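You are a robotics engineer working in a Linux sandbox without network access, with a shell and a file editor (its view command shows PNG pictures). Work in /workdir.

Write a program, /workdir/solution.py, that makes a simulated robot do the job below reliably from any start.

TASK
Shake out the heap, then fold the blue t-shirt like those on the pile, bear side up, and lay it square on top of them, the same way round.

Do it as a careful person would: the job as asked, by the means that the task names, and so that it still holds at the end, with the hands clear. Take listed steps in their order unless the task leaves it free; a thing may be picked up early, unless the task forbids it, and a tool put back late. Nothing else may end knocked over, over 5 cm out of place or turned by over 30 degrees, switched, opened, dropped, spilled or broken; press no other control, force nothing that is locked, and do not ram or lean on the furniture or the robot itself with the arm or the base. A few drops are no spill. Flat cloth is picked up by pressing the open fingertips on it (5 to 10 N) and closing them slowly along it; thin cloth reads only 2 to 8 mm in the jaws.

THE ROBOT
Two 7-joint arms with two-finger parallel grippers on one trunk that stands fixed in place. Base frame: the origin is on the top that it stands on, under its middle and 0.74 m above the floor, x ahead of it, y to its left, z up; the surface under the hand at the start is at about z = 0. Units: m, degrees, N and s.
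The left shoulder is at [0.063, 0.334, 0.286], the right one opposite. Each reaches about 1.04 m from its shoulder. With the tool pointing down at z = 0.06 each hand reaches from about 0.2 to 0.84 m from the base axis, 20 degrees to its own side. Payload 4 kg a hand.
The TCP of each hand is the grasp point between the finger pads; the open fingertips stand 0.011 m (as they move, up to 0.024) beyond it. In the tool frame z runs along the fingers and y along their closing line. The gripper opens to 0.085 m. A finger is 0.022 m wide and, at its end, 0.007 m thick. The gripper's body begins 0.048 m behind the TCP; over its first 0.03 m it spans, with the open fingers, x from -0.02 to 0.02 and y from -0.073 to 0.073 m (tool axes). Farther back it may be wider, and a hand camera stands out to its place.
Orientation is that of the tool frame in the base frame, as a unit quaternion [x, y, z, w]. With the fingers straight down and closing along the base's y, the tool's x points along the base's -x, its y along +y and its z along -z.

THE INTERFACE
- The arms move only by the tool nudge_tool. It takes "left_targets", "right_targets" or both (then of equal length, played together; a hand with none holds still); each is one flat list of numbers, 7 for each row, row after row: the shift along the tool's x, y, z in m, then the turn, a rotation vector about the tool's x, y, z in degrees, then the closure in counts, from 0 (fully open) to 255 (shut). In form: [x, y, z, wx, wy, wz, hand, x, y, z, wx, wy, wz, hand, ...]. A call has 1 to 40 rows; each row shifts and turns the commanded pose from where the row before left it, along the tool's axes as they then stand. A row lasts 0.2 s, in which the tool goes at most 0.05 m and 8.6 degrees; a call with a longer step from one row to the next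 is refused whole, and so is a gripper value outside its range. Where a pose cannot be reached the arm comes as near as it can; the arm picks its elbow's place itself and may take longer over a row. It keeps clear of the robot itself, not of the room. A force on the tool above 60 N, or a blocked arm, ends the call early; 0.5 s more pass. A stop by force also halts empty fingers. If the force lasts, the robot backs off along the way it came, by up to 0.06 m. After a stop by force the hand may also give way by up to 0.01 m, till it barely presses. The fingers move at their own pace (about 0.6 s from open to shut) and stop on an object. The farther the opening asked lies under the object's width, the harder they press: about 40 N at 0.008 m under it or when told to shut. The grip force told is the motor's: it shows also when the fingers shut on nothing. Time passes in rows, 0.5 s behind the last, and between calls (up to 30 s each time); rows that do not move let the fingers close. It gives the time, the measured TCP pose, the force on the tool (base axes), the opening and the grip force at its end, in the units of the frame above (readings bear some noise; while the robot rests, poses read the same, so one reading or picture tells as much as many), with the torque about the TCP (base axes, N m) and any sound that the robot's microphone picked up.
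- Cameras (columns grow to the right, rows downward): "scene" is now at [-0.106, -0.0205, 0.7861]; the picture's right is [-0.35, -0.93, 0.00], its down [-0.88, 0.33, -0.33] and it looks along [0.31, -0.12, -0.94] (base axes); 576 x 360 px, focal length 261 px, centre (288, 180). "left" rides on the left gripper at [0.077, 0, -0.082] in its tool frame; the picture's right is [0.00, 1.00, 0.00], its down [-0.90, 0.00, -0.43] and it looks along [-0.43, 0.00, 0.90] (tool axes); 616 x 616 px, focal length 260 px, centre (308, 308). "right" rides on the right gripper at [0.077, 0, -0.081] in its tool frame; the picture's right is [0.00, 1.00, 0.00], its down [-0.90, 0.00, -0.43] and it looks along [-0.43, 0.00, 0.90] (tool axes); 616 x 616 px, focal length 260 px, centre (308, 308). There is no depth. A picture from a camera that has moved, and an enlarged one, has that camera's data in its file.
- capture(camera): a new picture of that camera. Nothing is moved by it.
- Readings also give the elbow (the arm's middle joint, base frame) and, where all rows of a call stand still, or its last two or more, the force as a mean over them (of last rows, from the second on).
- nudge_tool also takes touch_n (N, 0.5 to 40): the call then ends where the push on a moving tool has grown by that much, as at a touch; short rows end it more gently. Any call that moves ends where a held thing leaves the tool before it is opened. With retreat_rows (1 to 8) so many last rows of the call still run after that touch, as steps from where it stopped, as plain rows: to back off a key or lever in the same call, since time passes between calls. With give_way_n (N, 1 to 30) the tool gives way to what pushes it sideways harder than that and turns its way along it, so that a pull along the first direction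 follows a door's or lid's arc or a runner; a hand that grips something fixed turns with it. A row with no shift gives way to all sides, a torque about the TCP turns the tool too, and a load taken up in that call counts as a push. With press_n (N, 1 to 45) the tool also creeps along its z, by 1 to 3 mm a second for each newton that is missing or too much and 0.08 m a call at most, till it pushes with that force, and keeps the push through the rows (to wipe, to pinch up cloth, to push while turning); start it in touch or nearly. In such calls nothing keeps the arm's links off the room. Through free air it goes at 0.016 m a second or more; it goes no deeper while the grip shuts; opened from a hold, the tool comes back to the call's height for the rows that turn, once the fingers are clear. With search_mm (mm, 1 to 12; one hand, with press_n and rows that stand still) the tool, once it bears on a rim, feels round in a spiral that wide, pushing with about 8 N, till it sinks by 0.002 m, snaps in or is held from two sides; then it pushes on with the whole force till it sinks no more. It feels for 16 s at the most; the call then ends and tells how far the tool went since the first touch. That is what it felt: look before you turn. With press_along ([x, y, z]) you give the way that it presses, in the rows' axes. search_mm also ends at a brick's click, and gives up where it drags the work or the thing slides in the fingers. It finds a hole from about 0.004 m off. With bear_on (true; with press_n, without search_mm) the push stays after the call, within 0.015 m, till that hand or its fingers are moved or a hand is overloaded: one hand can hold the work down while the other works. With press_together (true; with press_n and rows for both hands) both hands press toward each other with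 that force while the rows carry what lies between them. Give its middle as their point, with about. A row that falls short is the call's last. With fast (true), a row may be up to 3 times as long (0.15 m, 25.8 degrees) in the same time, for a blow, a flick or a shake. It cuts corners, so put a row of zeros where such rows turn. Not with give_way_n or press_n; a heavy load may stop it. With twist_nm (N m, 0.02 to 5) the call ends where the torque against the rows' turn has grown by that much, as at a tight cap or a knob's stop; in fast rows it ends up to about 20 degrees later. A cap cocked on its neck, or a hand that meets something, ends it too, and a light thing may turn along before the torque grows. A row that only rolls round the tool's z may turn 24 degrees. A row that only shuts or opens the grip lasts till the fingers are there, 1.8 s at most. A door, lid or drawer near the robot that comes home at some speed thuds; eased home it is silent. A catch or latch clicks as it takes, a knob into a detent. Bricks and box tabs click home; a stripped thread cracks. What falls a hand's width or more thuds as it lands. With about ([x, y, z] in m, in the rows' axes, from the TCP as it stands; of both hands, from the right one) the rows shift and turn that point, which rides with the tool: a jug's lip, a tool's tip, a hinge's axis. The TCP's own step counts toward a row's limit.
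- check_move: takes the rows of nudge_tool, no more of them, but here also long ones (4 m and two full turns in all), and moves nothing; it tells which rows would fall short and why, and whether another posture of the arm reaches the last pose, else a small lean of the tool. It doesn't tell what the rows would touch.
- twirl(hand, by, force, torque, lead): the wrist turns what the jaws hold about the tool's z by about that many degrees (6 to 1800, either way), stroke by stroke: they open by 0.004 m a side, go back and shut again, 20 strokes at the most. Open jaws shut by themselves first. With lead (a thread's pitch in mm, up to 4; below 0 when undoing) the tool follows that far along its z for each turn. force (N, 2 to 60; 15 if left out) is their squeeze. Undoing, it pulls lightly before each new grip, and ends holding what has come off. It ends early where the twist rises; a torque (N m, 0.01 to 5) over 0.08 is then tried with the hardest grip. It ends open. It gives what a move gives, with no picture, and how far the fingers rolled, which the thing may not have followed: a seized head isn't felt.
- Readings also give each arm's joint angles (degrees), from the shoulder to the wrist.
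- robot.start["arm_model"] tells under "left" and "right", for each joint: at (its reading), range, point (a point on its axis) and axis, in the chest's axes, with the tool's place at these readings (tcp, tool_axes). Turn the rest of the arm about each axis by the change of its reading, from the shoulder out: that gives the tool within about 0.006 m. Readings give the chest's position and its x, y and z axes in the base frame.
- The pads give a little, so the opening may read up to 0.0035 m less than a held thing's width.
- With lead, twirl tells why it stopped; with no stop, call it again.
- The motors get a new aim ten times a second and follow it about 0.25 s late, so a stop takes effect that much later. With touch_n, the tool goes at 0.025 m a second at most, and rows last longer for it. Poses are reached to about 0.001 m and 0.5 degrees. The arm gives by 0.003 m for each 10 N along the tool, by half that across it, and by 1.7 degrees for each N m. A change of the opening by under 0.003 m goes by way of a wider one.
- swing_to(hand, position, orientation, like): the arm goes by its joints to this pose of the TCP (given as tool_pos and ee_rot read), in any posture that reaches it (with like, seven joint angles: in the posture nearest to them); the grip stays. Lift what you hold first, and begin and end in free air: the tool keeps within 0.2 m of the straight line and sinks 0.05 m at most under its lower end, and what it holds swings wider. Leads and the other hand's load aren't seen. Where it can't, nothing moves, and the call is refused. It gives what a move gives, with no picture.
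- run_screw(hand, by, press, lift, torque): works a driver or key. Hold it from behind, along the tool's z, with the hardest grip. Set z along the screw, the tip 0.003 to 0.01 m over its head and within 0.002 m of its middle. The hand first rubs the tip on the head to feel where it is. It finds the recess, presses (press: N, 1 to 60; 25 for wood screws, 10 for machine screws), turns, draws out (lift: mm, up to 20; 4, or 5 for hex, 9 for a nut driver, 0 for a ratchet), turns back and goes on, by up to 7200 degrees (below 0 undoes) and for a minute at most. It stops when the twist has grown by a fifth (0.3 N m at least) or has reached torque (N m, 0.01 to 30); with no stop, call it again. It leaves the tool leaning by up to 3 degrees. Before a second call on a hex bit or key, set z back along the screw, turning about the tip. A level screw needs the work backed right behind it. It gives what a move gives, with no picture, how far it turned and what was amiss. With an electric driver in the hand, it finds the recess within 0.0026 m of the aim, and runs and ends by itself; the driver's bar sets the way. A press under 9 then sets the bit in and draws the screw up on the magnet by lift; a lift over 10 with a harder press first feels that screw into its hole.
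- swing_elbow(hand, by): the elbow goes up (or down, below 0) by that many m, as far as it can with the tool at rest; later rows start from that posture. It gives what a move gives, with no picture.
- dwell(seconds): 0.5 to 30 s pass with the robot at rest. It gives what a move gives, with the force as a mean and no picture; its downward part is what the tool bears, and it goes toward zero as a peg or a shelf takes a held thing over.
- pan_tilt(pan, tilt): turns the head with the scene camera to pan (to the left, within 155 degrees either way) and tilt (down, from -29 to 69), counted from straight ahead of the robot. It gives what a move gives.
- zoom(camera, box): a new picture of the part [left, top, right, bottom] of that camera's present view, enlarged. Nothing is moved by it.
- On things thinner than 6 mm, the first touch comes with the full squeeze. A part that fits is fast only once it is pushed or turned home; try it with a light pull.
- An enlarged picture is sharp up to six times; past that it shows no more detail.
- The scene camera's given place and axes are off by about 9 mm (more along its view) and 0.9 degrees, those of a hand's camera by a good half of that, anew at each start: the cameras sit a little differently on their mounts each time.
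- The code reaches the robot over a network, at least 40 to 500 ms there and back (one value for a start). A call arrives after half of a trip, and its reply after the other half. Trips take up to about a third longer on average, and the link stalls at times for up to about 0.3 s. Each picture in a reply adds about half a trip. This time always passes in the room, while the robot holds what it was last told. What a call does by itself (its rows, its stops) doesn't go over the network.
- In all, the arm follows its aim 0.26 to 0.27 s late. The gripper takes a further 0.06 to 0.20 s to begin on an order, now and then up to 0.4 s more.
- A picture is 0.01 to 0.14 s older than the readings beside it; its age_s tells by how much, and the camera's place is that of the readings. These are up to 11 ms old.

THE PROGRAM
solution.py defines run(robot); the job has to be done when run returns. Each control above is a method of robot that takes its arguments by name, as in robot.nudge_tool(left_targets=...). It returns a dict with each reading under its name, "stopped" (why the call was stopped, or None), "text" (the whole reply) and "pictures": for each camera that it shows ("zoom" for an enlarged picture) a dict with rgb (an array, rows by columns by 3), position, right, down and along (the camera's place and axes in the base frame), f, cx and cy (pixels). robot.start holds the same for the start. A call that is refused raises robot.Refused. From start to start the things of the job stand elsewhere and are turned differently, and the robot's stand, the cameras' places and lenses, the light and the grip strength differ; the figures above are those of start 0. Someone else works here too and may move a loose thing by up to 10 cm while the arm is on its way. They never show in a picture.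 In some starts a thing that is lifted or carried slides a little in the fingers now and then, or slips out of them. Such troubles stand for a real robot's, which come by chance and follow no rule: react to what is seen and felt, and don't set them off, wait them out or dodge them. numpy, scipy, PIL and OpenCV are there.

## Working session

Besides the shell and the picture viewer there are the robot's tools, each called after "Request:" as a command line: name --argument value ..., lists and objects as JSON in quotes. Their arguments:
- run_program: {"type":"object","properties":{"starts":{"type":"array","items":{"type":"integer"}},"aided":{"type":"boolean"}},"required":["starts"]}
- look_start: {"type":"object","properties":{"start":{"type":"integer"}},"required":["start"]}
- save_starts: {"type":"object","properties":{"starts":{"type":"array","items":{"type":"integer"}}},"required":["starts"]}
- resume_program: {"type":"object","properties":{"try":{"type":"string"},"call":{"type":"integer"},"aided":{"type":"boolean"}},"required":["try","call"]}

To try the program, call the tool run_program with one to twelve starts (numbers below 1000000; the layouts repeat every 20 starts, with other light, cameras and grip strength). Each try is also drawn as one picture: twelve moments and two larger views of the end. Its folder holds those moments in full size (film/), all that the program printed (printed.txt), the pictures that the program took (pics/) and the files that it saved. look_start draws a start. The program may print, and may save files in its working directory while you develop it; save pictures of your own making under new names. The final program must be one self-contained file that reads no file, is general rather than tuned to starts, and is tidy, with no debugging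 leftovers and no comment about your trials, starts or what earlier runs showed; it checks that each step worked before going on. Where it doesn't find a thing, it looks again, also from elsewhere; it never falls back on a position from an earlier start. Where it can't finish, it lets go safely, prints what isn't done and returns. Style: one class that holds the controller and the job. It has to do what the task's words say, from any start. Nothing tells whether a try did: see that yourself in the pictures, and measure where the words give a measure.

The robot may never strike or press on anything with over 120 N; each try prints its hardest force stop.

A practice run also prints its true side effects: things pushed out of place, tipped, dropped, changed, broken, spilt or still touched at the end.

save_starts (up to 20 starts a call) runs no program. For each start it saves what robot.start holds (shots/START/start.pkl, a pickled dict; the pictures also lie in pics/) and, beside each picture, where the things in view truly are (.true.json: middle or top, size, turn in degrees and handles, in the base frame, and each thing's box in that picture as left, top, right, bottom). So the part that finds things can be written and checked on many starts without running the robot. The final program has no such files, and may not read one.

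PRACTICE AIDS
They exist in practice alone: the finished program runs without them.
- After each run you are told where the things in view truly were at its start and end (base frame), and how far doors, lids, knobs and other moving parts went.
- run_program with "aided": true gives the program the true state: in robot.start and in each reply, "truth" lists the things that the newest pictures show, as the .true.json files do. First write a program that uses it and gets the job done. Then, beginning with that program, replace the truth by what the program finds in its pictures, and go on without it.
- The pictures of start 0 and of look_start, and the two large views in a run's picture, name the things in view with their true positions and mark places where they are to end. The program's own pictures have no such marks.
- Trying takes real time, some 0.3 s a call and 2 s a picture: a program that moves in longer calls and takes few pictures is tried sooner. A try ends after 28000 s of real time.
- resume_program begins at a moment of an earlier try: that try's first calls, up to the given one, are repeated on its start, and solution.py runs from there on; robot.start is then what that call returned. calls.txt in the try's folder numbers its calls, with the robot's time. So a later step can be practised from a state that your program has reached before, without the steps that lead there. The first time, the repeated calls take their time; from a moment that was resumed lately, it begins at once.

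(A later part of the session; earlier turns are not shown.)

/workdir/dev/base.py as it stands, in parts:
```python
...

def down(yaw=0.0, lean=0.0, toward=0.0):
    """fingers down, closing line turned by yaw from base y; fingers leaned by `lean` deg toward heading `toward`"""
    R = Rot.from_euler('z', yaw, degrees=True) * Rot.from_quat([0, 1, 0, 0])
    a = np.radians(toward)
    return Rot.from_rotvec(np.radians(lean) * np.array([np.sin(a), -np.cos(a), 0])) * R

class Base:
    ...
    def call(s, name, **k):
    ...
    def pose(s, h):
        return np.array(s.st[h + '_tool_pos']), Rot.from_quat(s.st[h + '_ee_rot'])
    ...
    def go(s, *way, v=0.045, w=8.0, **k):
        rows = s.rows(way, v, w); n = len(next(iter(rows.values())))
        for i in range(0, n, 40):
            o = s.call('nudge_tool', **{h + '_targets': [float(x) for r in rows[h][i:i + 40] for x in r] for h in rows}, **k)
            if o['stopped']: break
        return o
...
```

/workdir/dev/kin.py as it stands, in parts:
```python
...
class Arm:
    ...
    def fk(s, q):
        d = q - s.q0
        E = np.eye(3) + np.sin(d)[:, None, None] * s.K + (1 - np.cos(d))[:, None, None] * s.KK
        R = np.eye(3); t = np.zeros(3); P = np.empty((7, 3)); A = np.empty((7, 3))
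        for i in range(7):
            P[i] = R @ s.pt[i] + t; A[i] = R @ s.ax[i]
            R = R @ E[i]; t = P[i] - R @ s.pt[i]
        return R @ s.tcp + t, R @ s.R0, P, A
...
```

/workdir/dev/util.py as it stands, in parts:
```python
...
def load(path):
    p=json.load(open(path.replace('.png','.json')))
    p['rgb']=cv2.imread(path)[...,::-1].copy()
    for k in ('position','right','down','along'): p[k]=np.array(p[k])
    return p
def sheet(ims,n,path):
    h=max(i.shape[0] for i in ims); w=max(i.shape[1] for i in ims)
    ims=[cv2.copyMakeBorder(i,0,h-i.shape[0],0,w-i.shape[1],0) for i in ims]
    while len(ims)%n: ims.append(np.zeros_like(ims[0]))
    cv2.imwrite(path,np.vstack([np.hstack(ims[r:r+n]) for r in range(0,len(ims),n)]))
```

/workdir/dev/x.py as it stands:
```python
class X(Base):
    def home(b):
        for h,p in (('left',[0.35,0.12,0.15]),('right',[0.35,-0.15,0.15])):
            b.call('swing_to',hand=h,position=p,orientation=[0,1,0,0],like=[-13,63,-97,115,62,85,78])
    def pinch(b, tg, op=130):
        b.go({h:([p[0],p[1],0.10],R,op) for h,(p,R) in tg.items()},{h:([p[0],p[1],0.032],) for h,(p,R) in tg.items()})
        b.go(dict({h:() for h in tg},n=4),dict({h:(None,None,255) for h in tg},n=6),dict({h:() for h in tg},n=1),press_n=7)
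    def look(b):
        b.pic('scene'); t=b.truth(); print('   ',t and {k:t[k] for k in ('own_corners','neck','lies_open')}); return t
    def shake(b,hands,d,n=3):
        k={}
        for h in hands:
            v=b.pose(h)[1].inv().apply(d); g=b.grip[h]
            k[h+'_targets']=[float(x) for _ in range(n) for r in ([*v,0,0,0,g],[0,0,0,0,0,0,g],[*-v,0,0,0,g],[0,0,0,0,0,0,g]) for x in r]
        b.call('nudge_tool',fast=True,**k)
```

View /workdir/pics/a.png

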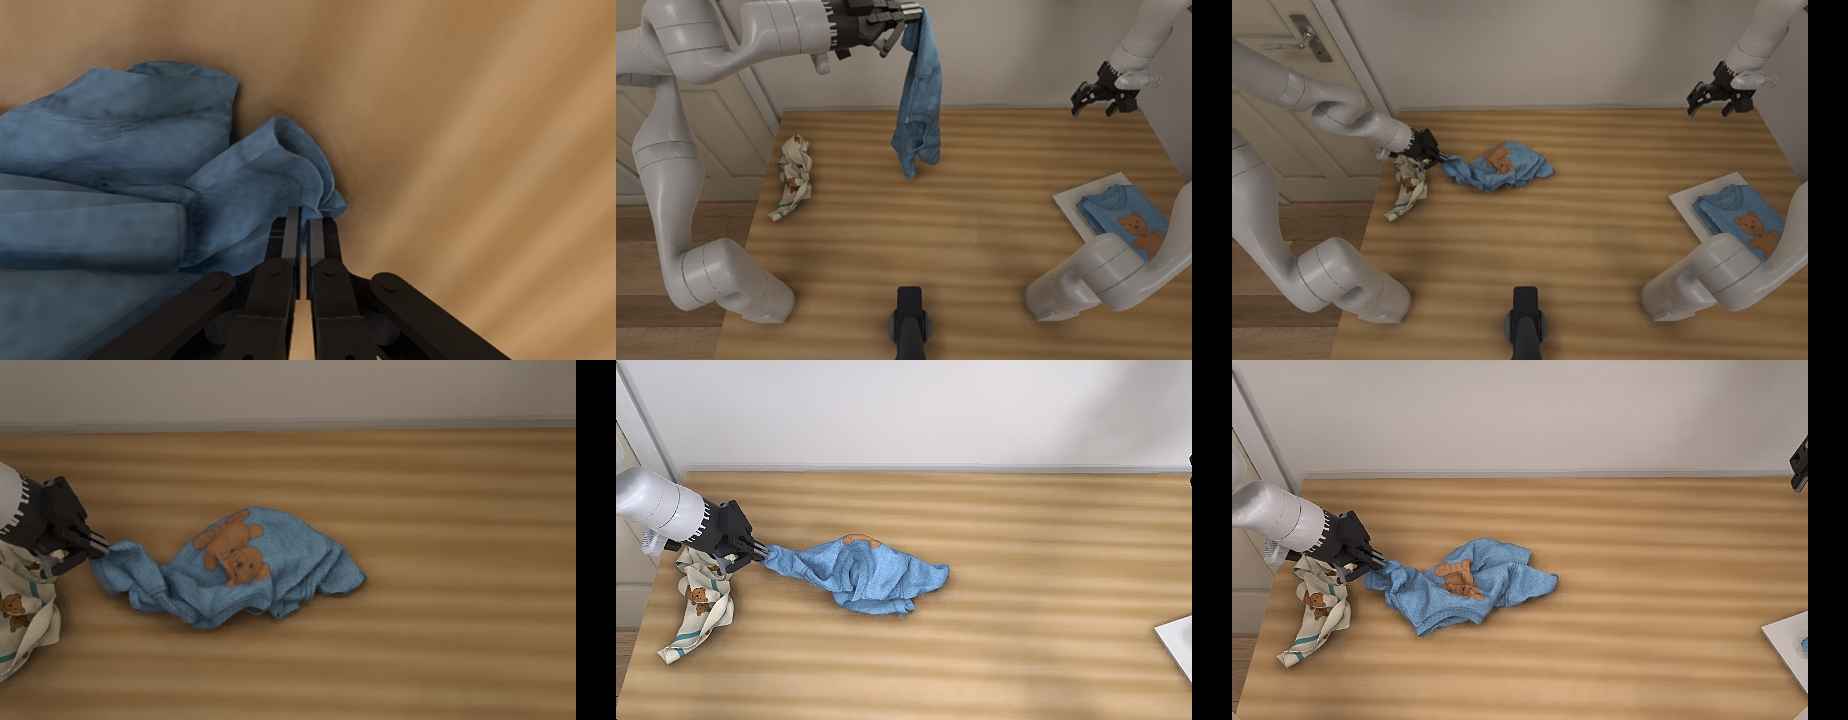

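```bash
cd /workdir; python3 - <<'E'
import re
s=open('dev/base.py').read()
s=s.replace("def down(","_log=open('log.txt','w')\ndef print(*a,**k):\n    import builtins; builtins.print(*a,file=_log,flush=True,**k)\n\ndef down(",1)
open('dev/base.py','w').write(s)
E
cat > dev/e5.py <<'E'
def run(robot):
    b = X(robot); print(time.ctime())
    b.call('swing_to',hand='left',position=[0.4,0.2,0.15],orientation=[0,1,0,0],like=[-23,63,-97,115,62,85,88])
    t=b.look()
    c=np.array(t['own_corners'])
    b.pinch({'left':(c[2]+[0,-0.008,0],down(-90)),'right':(c[3]+[0,0.012,0],down(90))})
    b.go({'left':([0.45,0.15,0.2],),'right':([0.45,-0.15,0.2],)},{'left':([0.5,0.12,0.48],down(-90,70,-90)),'right':([0.5,-0.28,0.48],down(90,70,90))})
    b.call('pan_tilt',pan=0,tilt=45)
    b.look()
    for w in (0.43,0.45,0.47,0.48):
        b.go({'left':([0.5,-0.08+w/2,0.48],),'right':([0.5,-0.08-w/2,0.48],)},{'left':(),'n':3})
        if b.st['right_ft_force'][1]-b.st['left_ft_force'][1]>4: break
    b.look()
    b.shake(['left','right'],[-0.08,0,-0.04],2)
    b.look(); b.call('zoom',camera='scene',box=[170,70,450,245])
    y0,y1=b.pose('left')[0][1],b.pose('right')[0][1]
    b.go({'left':([0.3,y0,0.48],down(-90,60,-90)),'right':([0.3,y1,0.48],down(90,60,90))},{'left':([0.35,y0,0.3],down(-90,40,-90)),'right':([0.35,y1,0.3],down(90,40,90))},{'left':([0.55,y0,0.06],down(-90,30,-90)),'right':([0.55,y1,0.06],down(90,30,90))},{'left':([0.65,y0,0.035],),'right':([0.65,y1,0.035],)})
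    b.go({'left':(None,None,150),'right':(None,None,150)},{'left':([0.65,y0+0.05,0.1],),'right':([0.65,y1-0.05,0.1],)},{'left':([0.55,0.35,0.2],down(-45)),'right':([0.55,-0.5,0.2],down(45))})
    b.look(); b.call('zoom',camera='scene',box=[170,130,450,305])
    print(time.ctime())
E
cat dev/base.py dev/kin.py dev/x.py dev/e5.py > solution.py
```

```text
(no output)
```

Request:
resume_program --try "006_start22" --call 19 --aided true

```text
start 22: the program ran to its end; ended at 77 s after 19 calls; force stops 0; side effects: none; picture: runs/007_start22/film.png
truly, at the start (base frame, m): blue t-shirt middle [0.191, -0.187, 0.032], its own corners (two of the hem, then the upper outer ends) [[0.196, -0.266, 0.001], [0.186, -0.194, 0.001], [0.289, -0.137, 0.001], [0.114, -0.242, 0.001]], the middle of its top edge [0.213, -0.103, 0.005], 21% lying open; folded blue t-shirt middle [0.253, -0.599, 0.04], turned -69.0 degrees; folded blue t-shirt middle [0.261, -0.59, 0.019], turned -72.0 degrees; stacking board middle [0.256, -0.593, 0.005], turned -71.0 degrees
truly, at the end (base frame, m): blue t-shirt middle [0.448, 0.07, 0.024], its own corners (two of the hem, then the upper outer ends) [[0.399, 0.001, 0.002], [0.45, 0.01, 0.035], [0.486, 0.237, 0.016], [0.444, -0.072, 0.001]], the middle of its top edge [0.421, 0.095, 0.005], 28% lying open; guest towel middle [0.447, 0.349, 0.023], its own corners [[0.572, 0.378, 0.001], [0.459, 0.391, 0.004], [0.301, 0.406, 0.003], [0.434, 0.307, 0.017]], 18% lying open
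```

```bash
cd /workdir/dev; cat ../runs/007*/log.txt | cut -c1-300; python3 -c "
from util import *
import glob
fs=sorted(glob.glob('../runs/007*/pics/*.png'))[-6:]
sheet([cv2.imread(f) for f in fs],3,'../pics/a.png')
"
```

```text
Tue Dec 22 13:01:05 2026
[1] swing_to real 2.8 t=53.6 stop=None pics=[] l [0.4001, 0.2004, 0.1497] w 0.052 F [0.9, -0.6, 0.0] q [-28, 62, -96, 114, 62, 84, 94] r [0.5006, -0.4988, 0.2] w 0.085 F [-0.3, 0.0, 0.6] q [-60, 68, -100, 89, 67, 99, 147] 
[2] capture real 0.6 t=53.6 stop=None pics=['scene'] 
    {'own_corners': [[0.399, 0.001, 0.002], [0.45, 0.01, 0.035], [0.486, 0.237, 0.016], [0.444, -0.072, 0.001]], 'neck': [0.421, 0.095, 0.005], 'lies_open': 0.28}
[3] nudge_tool real 2.2 t=58.5 stop=None pics=[] l [0.4745, 0.2248, 0.1068] w 0.0424 F [-0.5, 0.3, -1.0] q [-22, 93, -117, 105, 86, 117, 176] r [0.4488, -0.0974, 0.1063] w 0.0453 F [-0.6, -0.9, 0.4] q [-10, 76, -96, 100, 75, 93, 171] 
[4] nudge_tool real 1.4 t=61.7 stop=None pics=[] l [0.4739, 0.2249, 0.0854] w 0.0003 F [-0.2, 0.1, 0.2] q [-23, 95, -115, 106, 88, 115, 176] r [0.4485, -0.0969, 0.0871] w 0.0002 F [-0.2, -0.2, 0.5] q [-10, 77, -94, 101, 77, 91, 171] 
[5] nudge_tool real 1.6 t=63.7 stop=None pics=[] l [0.4617, 0.1437, 0.261] w 0.0003 F [-0.4, 0.3, -1.0] q [-20, 77, -126, 96, 71, 108, 175] r [0.4572, -0.1754, 0.2545] w 0.0002 F [0.4, 1.4, -0.5] q [-19, 82, -133, 98, 73, 117, 175] 
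[6] pan_tilt real 0.6 t=65.1 stop=None pics=[] 
[7] capture real 0.6 t=65.1 stop=None pics=['scene'] 
    {'own_corners': [[0.399, 0.001, 0.002], [0.45, 0.01, 0.035], [0.486, 0.237, 0.016], [0.444, -0.072, 0.001]], 'neck': [0.421, 0.095, 0.005], 'lies_open': 0.28}
[8] nudge_tool real 0.8 t=66.4 stop=None pics=[] l [0.4684, 0.1423, 0.2983] w 0.0003 F [0.1, -0.6, -0.4] q [-16, 76, -132, 90, 72, 115, 175] r [0.4574, -0.1773, 0.2582] w 0.0002 F [-0.8, -0.3, 0.5] q [-19, 82, -133, 98, 73, 118, 175] 
[9] nudge_tool real 0.8 t=67.5 stop=None pics=[] l [0.4708, 0.1434, 0.3149] w 0.0003 F [-0.4, 0.0, -0.3] q [-15, 76, -134, 88, 72, 118, 176] r [0.4578, -0.1795, 0.2625] w 0.0002 F [-0.5, 1.0, 0.0] q [-19, 82, -134, 97, 73, 118, 175] 
[10] nudge_tool real 0.7 t=68.6 stop=stopped in row 2 (left hand): the arm was blocked (hand on something outside); the commanded pose is now the measured one pics=[] l [0.4703, 0.145, 0.3143] w 0.0003 F [0.6, 0.3, 3.8] q [-15, 76, -134, 88, 72, 117, 175] r [0.4567, -0.1814, 0.2675] w 0.0002 F [-0.9
[11] nudge_tool real 0.8 t=70.0 stop=stopped in row 2 (left hand): the arm was blocked (hand on something outside); the commanded pose is now the measured one pics=[] l [0.4703, 0.1466, 0.3138] w 0.0003 F [-0.9, -1.0, -0.4] q [-16, 75, -133, 88, 72, 117, 175] r [0.4556, -0.1825, 0.2704] w 0.0002 F [
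[12] capture real 0.5 t=70.0 stop=None pics=['scene'] 
    {'own_corners': [[0.399, 0.001, 0.002], [0.45, 0.01, 0.035], [0.486, 0.237, 0.016], [0.444, -0.072, 0.001]], 'neck': [0.421, 0.095, 0.005], 'lies_open': 0.28}
[13] nudge_tool real 1.7 t=73.1 stop=None pics=[] l [0.47, 0.1465, 0.3138] w 0.0003 F [-0.7, -1.0, -0.6] q [-16, 75, -133, 87, 71, 117, 176] r [0.455, -0.1841, 0.269] w 0.0002 F [-0.3, -0.3, 0.8] q [-20, 81, -134, 97, 71, 118, 175] 
[14] capture real 0.5 t=73.1 stop=None pics=['scene'] 
    {'own_corners': [[0.399, 0.001, 0.002], [0.45, 0.01, 0.035], [0.486, 0.237, 0.016], [0.444, -0.072, 0.001]], 'neck': [0.421, 0.095, 0.005], 'lies_open': 0.28}
[15] zoom real 0.6 t=73.1 stop=None pics=['zoom'] 
[16] nudge_tool real 1.0 t=74.8 stop=stopped in row 2 (left hand): the arm was blocked; the commanded pose is now the measured one pics=[] l [0.4647, 0.1459, 0.3149] w 0.0003 F [0.2, -0.6, 1.0] q [-17, 75, -132, 88, 70, 116, 175] r [0.4501, -0.1847, 0.2768] w 0.0002 F [-0.5, -0.1, 1.9] q [-21, 80, -
[17] nudge_tool real 0.9 t=76.3 stop=None pics=[] l [0.4714, 0.1478, 0.3048] w 0.0347 F [-0.1, -0.8, 0.6] q [-16, 77, -134, 89, 73, 117, 175] r [0.4564, -0.1851, 0.2684] w 0.0348 F [-0.2, 0.6, 0.0] q [-21, 82, -135, 97, 72, 117, 176] 
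[18] capture real 0.5 t=76.3 stop=None pics=['scene'] 
    {'own_corners': [[0.399, 0.001, 0.002], [0.45, 0.01, 0.035], [0.486, 0.237, 0.016], [0.444, -0.072, 0.001]], 'neck': [0.421, 0.095, 0.005], 'lies_open': 0.28}
[19] zoom real 0.5 t=76.3 stop=None pics=['zoom'] 
Tue Dec 22 13:01:24 2026
```

View /workdir/pics/a.png

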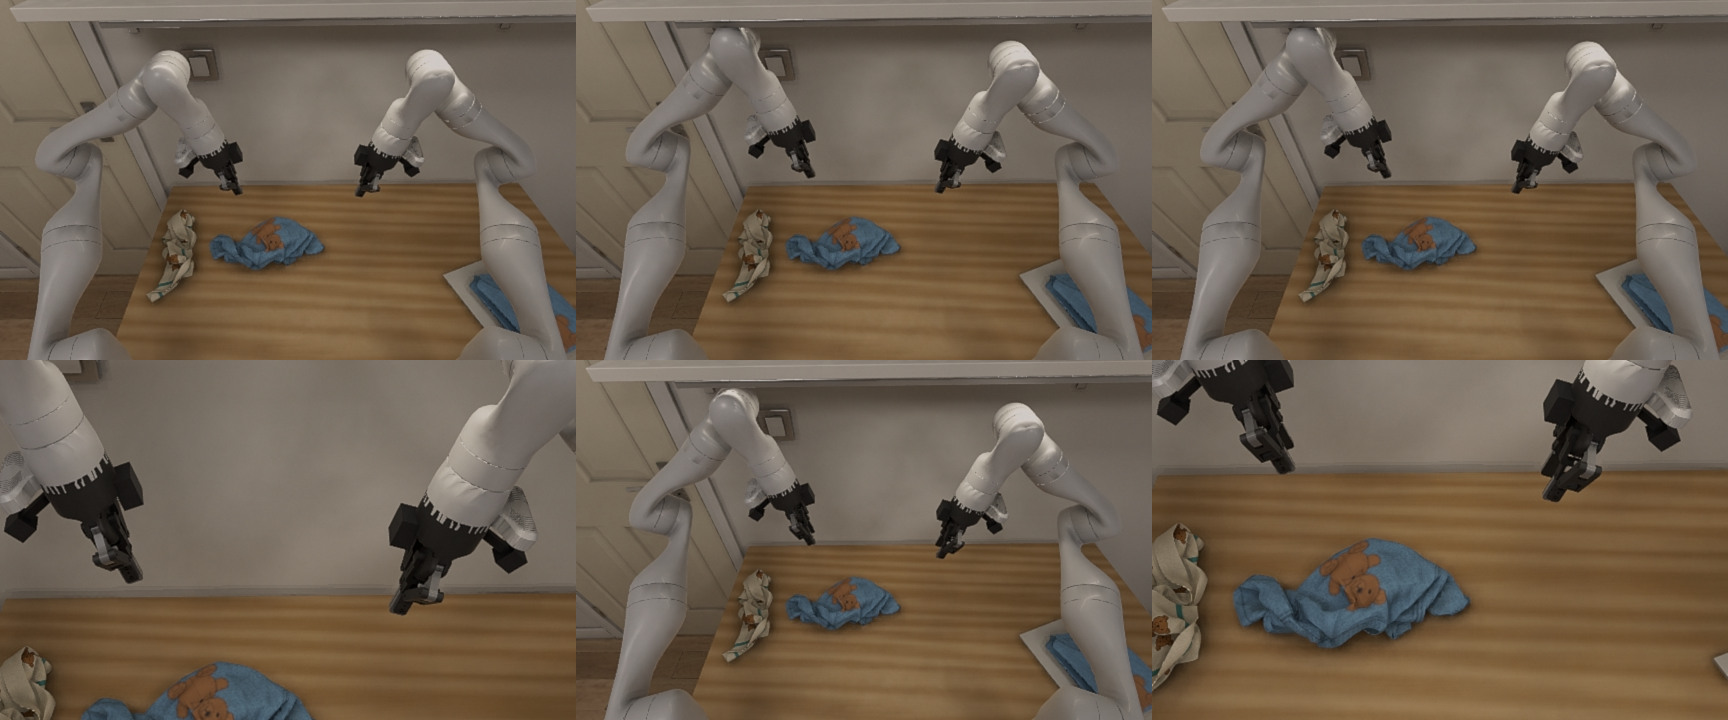

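```bash
cd /workdir; sed -i 's/down(-90/down(TMP/g; s/down(90/down(-90/g; s/down(TMP/down(90/g; s/down(-45/down(TMP/g; s/down(45/down(-45/g; s/down(TMP/down(45/g' dev/e5.py; cat dev/base.py dev/kin.py dev/x.py dev/e5.py > solution.py
```

```text
(no output)
```

Request:
resume_program --try "006_start22" --call 19 --aided true

```text
start 22: the program ran to its end; ended at 90 s after 19 calls; force stops 0; side effects: none; picture: runs/008_start22/film.png
truly, at the start (base frame, m): blue t-shirt middle [0.191, -0.187, 0.032], its own corners (two of the hem, then the upper outer ends) [[0.196, -0.266, 0.001], [0.186, -0.194, 0.001], [0.289, -0.137, 0.001], [0.114, -0.242, 0.001]], the middle of its top edge [0.213, -0.103, 0.005], 21% lying open; folded blue t-shirt middle [0.253, -0.599, 0.04], turned -69.0 degrees; folded blue t-shirt middle [0.261, -0.59, 0.019], turned -72.0 degrees; stacking board middle [0.256, -0.593, 0.005], turned -71.0 degrees
truly, at the end (base frame, m): blue t-shirt middle [0.394, 0.023, 0.017], its own corners (two of the hem, then the upper outer ends) [[0.452, -0.107, 0.002], [0.391, 0.116, 0.001], [0.339, 0.255, 0.001], [0.355, -0.197, 0.008]], the middle of its top edge [0.349, 0.028, 0.002], 39% lying open; guest towel middle [0.447, 0.349, 0.023], its own corners [[0.572, 0.378, 0.001], [0.459, 0.391, 0.004], [0.301, 0.406, 0.003], [0.434, 0.307, 0.017]], 18% lying open; folded blue t-shirt middle [0.253, -0.599, 0.04], turned -69.0 degrees; folded blue t-shirt middle [0.261, -0.59, 0.019], turned -72.0 degrees; stacking board middle [0.256, -0.593, 0.005], turned -71.0 degrees
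```

```bash
cd /workdir/dev; cat ../runs/008*/log.txt | cut -c1-270; python3 -c "
from util import *
import glob
fs=sorted(glob.glob('../runs/008*/pics/*.png'))[-6:]
sheet([cv2.imread(f) for f in fs],3,'../pics/a.png')
"
```

```text
Tue Dec 22 13:02:00 2026
[1] swing_to real 2.7 t=53.6 stop=None pics=[] l [0.4001, 0.2004, 0.1497] w 0.052 F [0.9, -0.6, 0.0] q [-28, 62, -96, 114, 62, 84, 94] r [0.5006, -0.4988, 0.2] w 0.085 F [-0.3, 0.0, 0.6] q [-60, 68, -100, 89, 67, 99, 147] 
[2] capture real 0.7 t=53.6 stop=None pics=['scene'] 
    {'own_corners': [[0.399, 0.001, 0.002], [0.45, 0.01, 0.035], [0.486, 0.237, 0.016], [0.444, -0.072, 0.001]], 'neck': [0.421, 0.095, 0.005], 'lies_open': 0.28}
[3] nudge_tool real 6.3 t=58.3 stop=None pics=[] l [0.4864, 0.2286, 0.0324] w 0.0416 F [-0.5, 0.3, -1.0] q [-25, 64, -68, 106, 68, 63, 20] r [0.4434, -0.0607, 0.0313] w 0.0413 F [-0.6, -0.7, 0.7] q [21, 45, -22, 101, 25, 39, 34] 
[4] nudge_tool real 47.5 t=66.6 stop=None pics=[] l [0.4861, 0.2281, 0.027] w 0.0035 F [-1.6, 0.8, 7.5] q [-25, 64, -67, 106, 68, 63, 19] r [0.4454, -0.0594, 0.0297] w 0.0085 F [1.6, -0.4, 7.5] q [21, 45, -22, 101, 25, 38, 33] 
[5] nudge_tool real 20.2 t=70.4 stop=None pics=[] l [0.4971, 0.122, 0.4788] w 0.0035 F [-0.9, -0.2, 0.5] q [-46, 71, -118, 86, 26, 61, 41] r [0.5014, -0.2826, 0.4757] w 0.007 F [-0.6, -0.4, -0.3] q [-55, 36, -48, 74, -42, 95, 101] 
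[6] pan_tilt real 5.0 t=71.8 stop=None pics=[] 
[7] capture real 1.6 t=71.8 stop=None pics=['scene'] 
    {'own_corners': [[0.488, -0.254, 0.172], [0.508, 0.039, 0.16], [0.497, 0.118, 0.472], [0.501, -0.257, 0.456]], 'neck': [0.464, -0.11, 0.403], 'lies_open': 0.17}
[8] nudge_tool real 5.3 t=73.7 stop=None pics=[] l [0.5005, 0.1341, 0.4793] w 0.0035 F [0.1, -0.2, -0.7] q [-47, 71, -118, 85, 26, 63, 42] r [0.4996, -0.2936, 0.4803] w 0.007 F [0.1, 0.4, -0.1] q [-56, 36, -48, 73, -42, 96, 101] 
[9] nudge_tool real 5.8 t=75.2 stop=None pics=[] l [0.4994, 0.1455, 0.48] w 0.0035 F [-0.4, -1.2, -0.3] q [-48, 72, -120, 85, 26, 65, 41] r [0.5004, -0.3042, 0.4806] w 0.007 F [0.4, 1.0, -0.8] q [-56, 37, -48, 71, -42, 98, 101] 
[10] nudge_tool real 5.7 t=76.8 stop=None pics=[] l [0.4997, 0.1548, 0.4802] w 0.0035 F [-0.9, -0.9, -0.2] q [-48, 72, -120, 84, 26, 66, 42] r [0.4996, -0.3158, 0.4789] w 0.0065 F [0.4, 0.0, 0.0] q [-57, 38, -48, 70, -41, 99, 101] 
[11] nudge_tool real 4.8 t=78.3 stop=None pics=[] l [0.4995, 0.1596, 0.4799] w 0.0035 F [-0.1, -2.0, -0.5] q [-49, 72, -120, 84, 26, 66, 42] r [0.4996, -0.3195, 0.4804] w 0.0065 F [0.0, 1.1, -0.7] q [-57, 38, -48, 70, -41, 100, 100] 
[12] capture real 1.4 t=78.3 stop=None pics=['scene'] 
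    {'own_corners': [[0.507, -0.234, 0.17], [0.494, 0.062, 0.172], [0.5, 0.156, 0.473], [0.498, -0.293, 0.46]], 'neck': [0.47, -0.093, 0.428], 'lies_open': 0.15}
[13] nudge_tool real 9.9 t=81.6 stop=None pics=[] l [0.4986, 0.1613, 0.4808] w 0.0035 F [0.0, -1.3, -0.7] q [-49, 72, -120, 84, 25, 66, 43] r [0.4988, -0.3186, 0.4795] w 0.0073 F [-0.4, 1.9, 0.4] q [-57, 38, -48, 70, -41, 99, 101] 
[14] capture real 1.2 t=81.6 stop=None pics=['scene'] 
    {'own_corners': [[0.549, -0.232, 0.174], [0.554, 0.064, 0.177], [0.499, 0.158, 0.474], [0.497, -0.292, 0.459]], 'neck': [0.47, -0.091, 0.428], 'lies_open': 0.23}
[15] zoom real 1.7 t=81.6 stop=None pics=['zoom'] 
[16] nudge_tool real 5.5 t=83.6 stop=stopped in row 4 (right hand): the arm was blocked; the commanded pose is now the measured one pics=[] l [0.4279, 0.1612, 0.4802] w 0.0035 F [-0.3, -1.6, 0.3] q [-56, 68, -124, 94, 23, 64, 37] r [0.4285, -0.3186, 0.48] w 0.0073 F [-0
[17] nudge_tool real 10.7 t=89.0 stop=None pics=[] l [0.5505, 0.3501, 0.1999] w 0.0352 F [-0.1, 0.3, -0.2] q [-40, 65, -95, 86, 65, 96, 87] r [0.5502, -0.5009, 0.2007] w 0.0352 F [0.9, 0.2, -0.4] q [-35, 36, -27, 80, 17, 68, 142] 
[18] capture real 0.8 t=89.0 stop=None pics=['scene'] 
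    {'own_corners': [[0.452, -0.107, 0.002], [0.391, 0.116, 0.001], [0.339, 0.255, 0.001], [0.355, -0.197, 0.008]], 'neck': [0.349, 0.028, 0.002], 'lies_open': 0.39}
[19] zoom real 0.5 t=89.0 stop=None pics=['zoom'] 
Tue Dec 22 13:04:18 2026
```

View /workdir/pics/a.png

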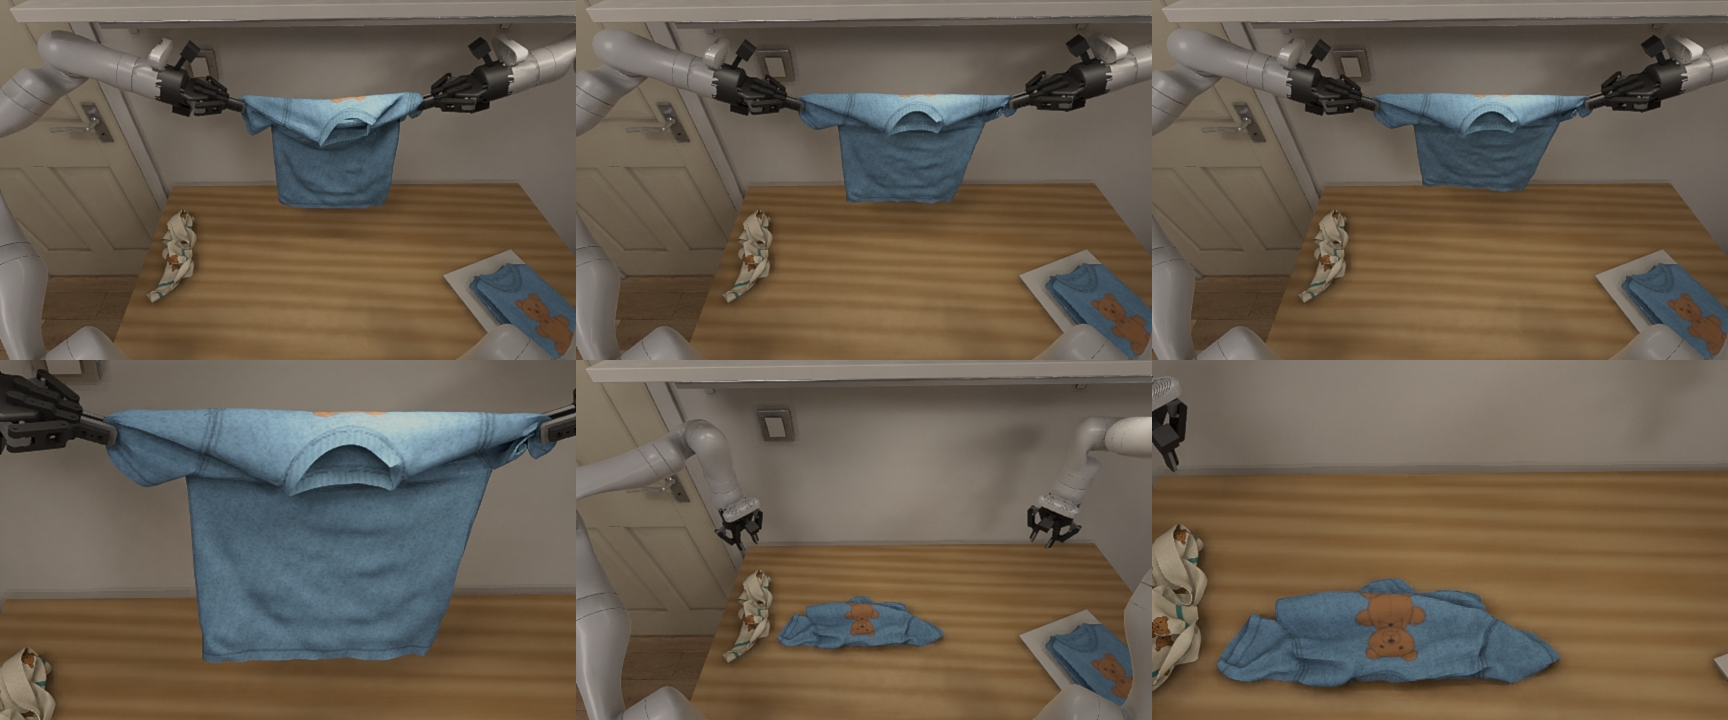

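```bash
cd /workdir/dev; grep '^\[16' ../runs/008*/log.txt | cut -c250-; cat > t.py <<'E'
from kin import *; import pickle
np.set_printoptions(precision=3,suppress=True,linewidth=150)
d=pickle.load(open('../shots/2/start.pkl','rb'))
A={h:Arm(d['arm_model'][h],d['chest position']) for h in ('left','right')}
def show(h,q,wall):
    p,R,P,ax=A[h].fk(np.radians(q))
    pts=np.array([P[1]+(P[3]-P[1])*t for t in np.linspace(0,1,11)]+[P[3]+(P[5]-P[3])*t for t in np.linspace(0.1,1,10)]+[P[5]+(p-P[5])*t for t in np.linspace(0.1,1,10)])
    dx=np.maximum(wall-0.30-pts[:,0],0); dz=np.maximum(np.maximum(0.65-pts[:,2],pts[:,2]-0.675),0)
    dd=np.hypot(dx,dz); i=dd.argmin()
    return (h,i,round(dd[i],3),pts[i]-[wall,0,0],ax[3])
for h,q,w in [('right',[-12,31,32,113,-3,56,-136],.63),('left',[52,23,-14,52,6,105,116],.63),('right',[20,33,63,123,-47,87,-176],.63),('left',[20,45,-53,70,35,81,111],.58),('right',[-30,10,-3,109,-8,79,-167],.58),('left',[-15,76,-134,88,72,117,175],.73)]: print(*show(h,q,w))
import json
for i in range(20):
    d=pickle.load(open(f'../shots/{i}/start.pkl','rb')); t=json.load(open(f'../shots/{i}/pics/000_scene.true.json'))['things'][0]['centre']
    w=round(t[0]*20)/20+0.53
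    print(i,round(w,2),*show('left',d['left_joint angles'],w)[1:4],*show('right',d['right_joint angles'],w)[1:4])
from util import *
# light strip / shelf from start 22
import glob
p=load(sorted(glob.glob('../runs/008*/pics/*scene.png'))[-1])
col=p['rgb'][0:50,270:310].astype(float).mean((1,2)); g=np.diff(col)
for i in range(1,len(g)-1):
    if abs(g[i])>5 and abs(g[i])>=abs(g[i-1]) and abs(g[i])>abs(g[i+1]):
        r=(i+1-p['cy'])/p['f']*p['down']+p['along']; print(i+1,round(g[i]),np.array([p['position'][2]+(x-p['position'][0])*r[2]/r[0] for x in (0.43,0.46,0.5)]))
E
python3 t.py
```

```text
 0.48] w 0.0073 F [-0.2, 1.2, -1.0] q [-67, 29, -49, 82, -42, 101, 106] 
right 11 0.053 [-0.345 -0.399  0.621] [ 0.621  0.735 -0.273]
left 23 0.035 [-0.335 -0.069  0.666] [ 0.902  0.422 -0.095]
right 10 0.049 [-0.347 -0.258  0.636] [ 0.547  0.682 -0.485]
left 10 0.063 [-0.241  0.237  0.587] [ 0.737  0.372 -0.565]
right 16 0.042 [-0.31  -0.442  0.609] [0.455 0.891 0.009]
left 20 0.039 [-0.265  0.226  0.611] [ 0.348 -0.626 -0.698]
0 0.63 16 0.057 [-0.325  0.085  0.599] 18 0.045 [-0.326 -0.484  0.613]
1 0.58 15 0.045 [-0.32   0.087  0.61 ] 20 0.063 [-0.353 -0.3    0.616]
2 0.73 16 0.098 [-0.286 -0.011  0.552] 20 0.046 [-0.329 -0.482  0.615]
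3 0.73 20 0.066 [-0.359 -0.061  0.619] 20 0.034 [-0.3   -0.617  0.616]
4 0.58 14 0.041 [-0.326  0.095  0.618] 20 0.041 [-0.333 -0.284  0.626]
5 0.58 12 0.037 [-0.319  0.116  0.618] 20 0.044 [-0.344 -0.293  0.656]
6 0.73 20 0.084 [-0.354 -0.013  0.586] 20 0.066 [-0.362 -0.553  0.627]
7 0.58 20 0.073 [-0.205 -0.026  0.577] 18 0.09 [-0.316 -0.399  0.562]
8 0.63 16 0.061 [-0.328  0.058  0.596] 20 0.07 [-0.33  -0.35   0.587]
9 0.63 15 0.053 [-0.332  0.111  0.608] 20 0.072 [-0.352 -0.366  0.6  ]
10 0.63 20 0.047 [-0.093 -0.082  0.603] 20 0.058 [-0.35  -0.365  0.62 ]
11 0.58 20 0.075 [-0.043 -0.086  0.575] 20 0.051 [-0.33  -0.386  0.609]
12 0.58 10 0.086 [-0.228  0.21   0.564] 18 0.052 [-0.317 -0.298  0.601]
13 0.58 10 0.072 [-0.237  0.221  0.578] 18 0.049 [-0.332 -0.427  0.612]
14 0.68 15 0.058 [-0.3    0.1    0.592] 20 0.098 [-0.397 -0.249  0.646]
15 0.58 13 0.051 [-0.32   0.074  0.602] 20 0.074 [-0.373 -0.314  0.638]
16 0.73 20 0.083 [-0.357 -0.054  0.59 ] 20 0.133 [-0.432 -0.35   0.634]
17 0.58 15 0.046 [-0.314  0.065  0.606] 16 0.082 [-0.332 -0.434  0.574]
18 0.58 15 0.047 [-0.323  0.082  0.609] 20 0.053 [-0.312 -0.373  0.599]
19 0.63 10 0.096 [-0.303  0.145  0.554] 20 0.073 [-0.369 -0.271  0.625]
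6 -12 [0.687 0.679 0.669]
19 -30 [0.67  0.661 0.649]
27 -7 [0.658 0.648 0.635]
```

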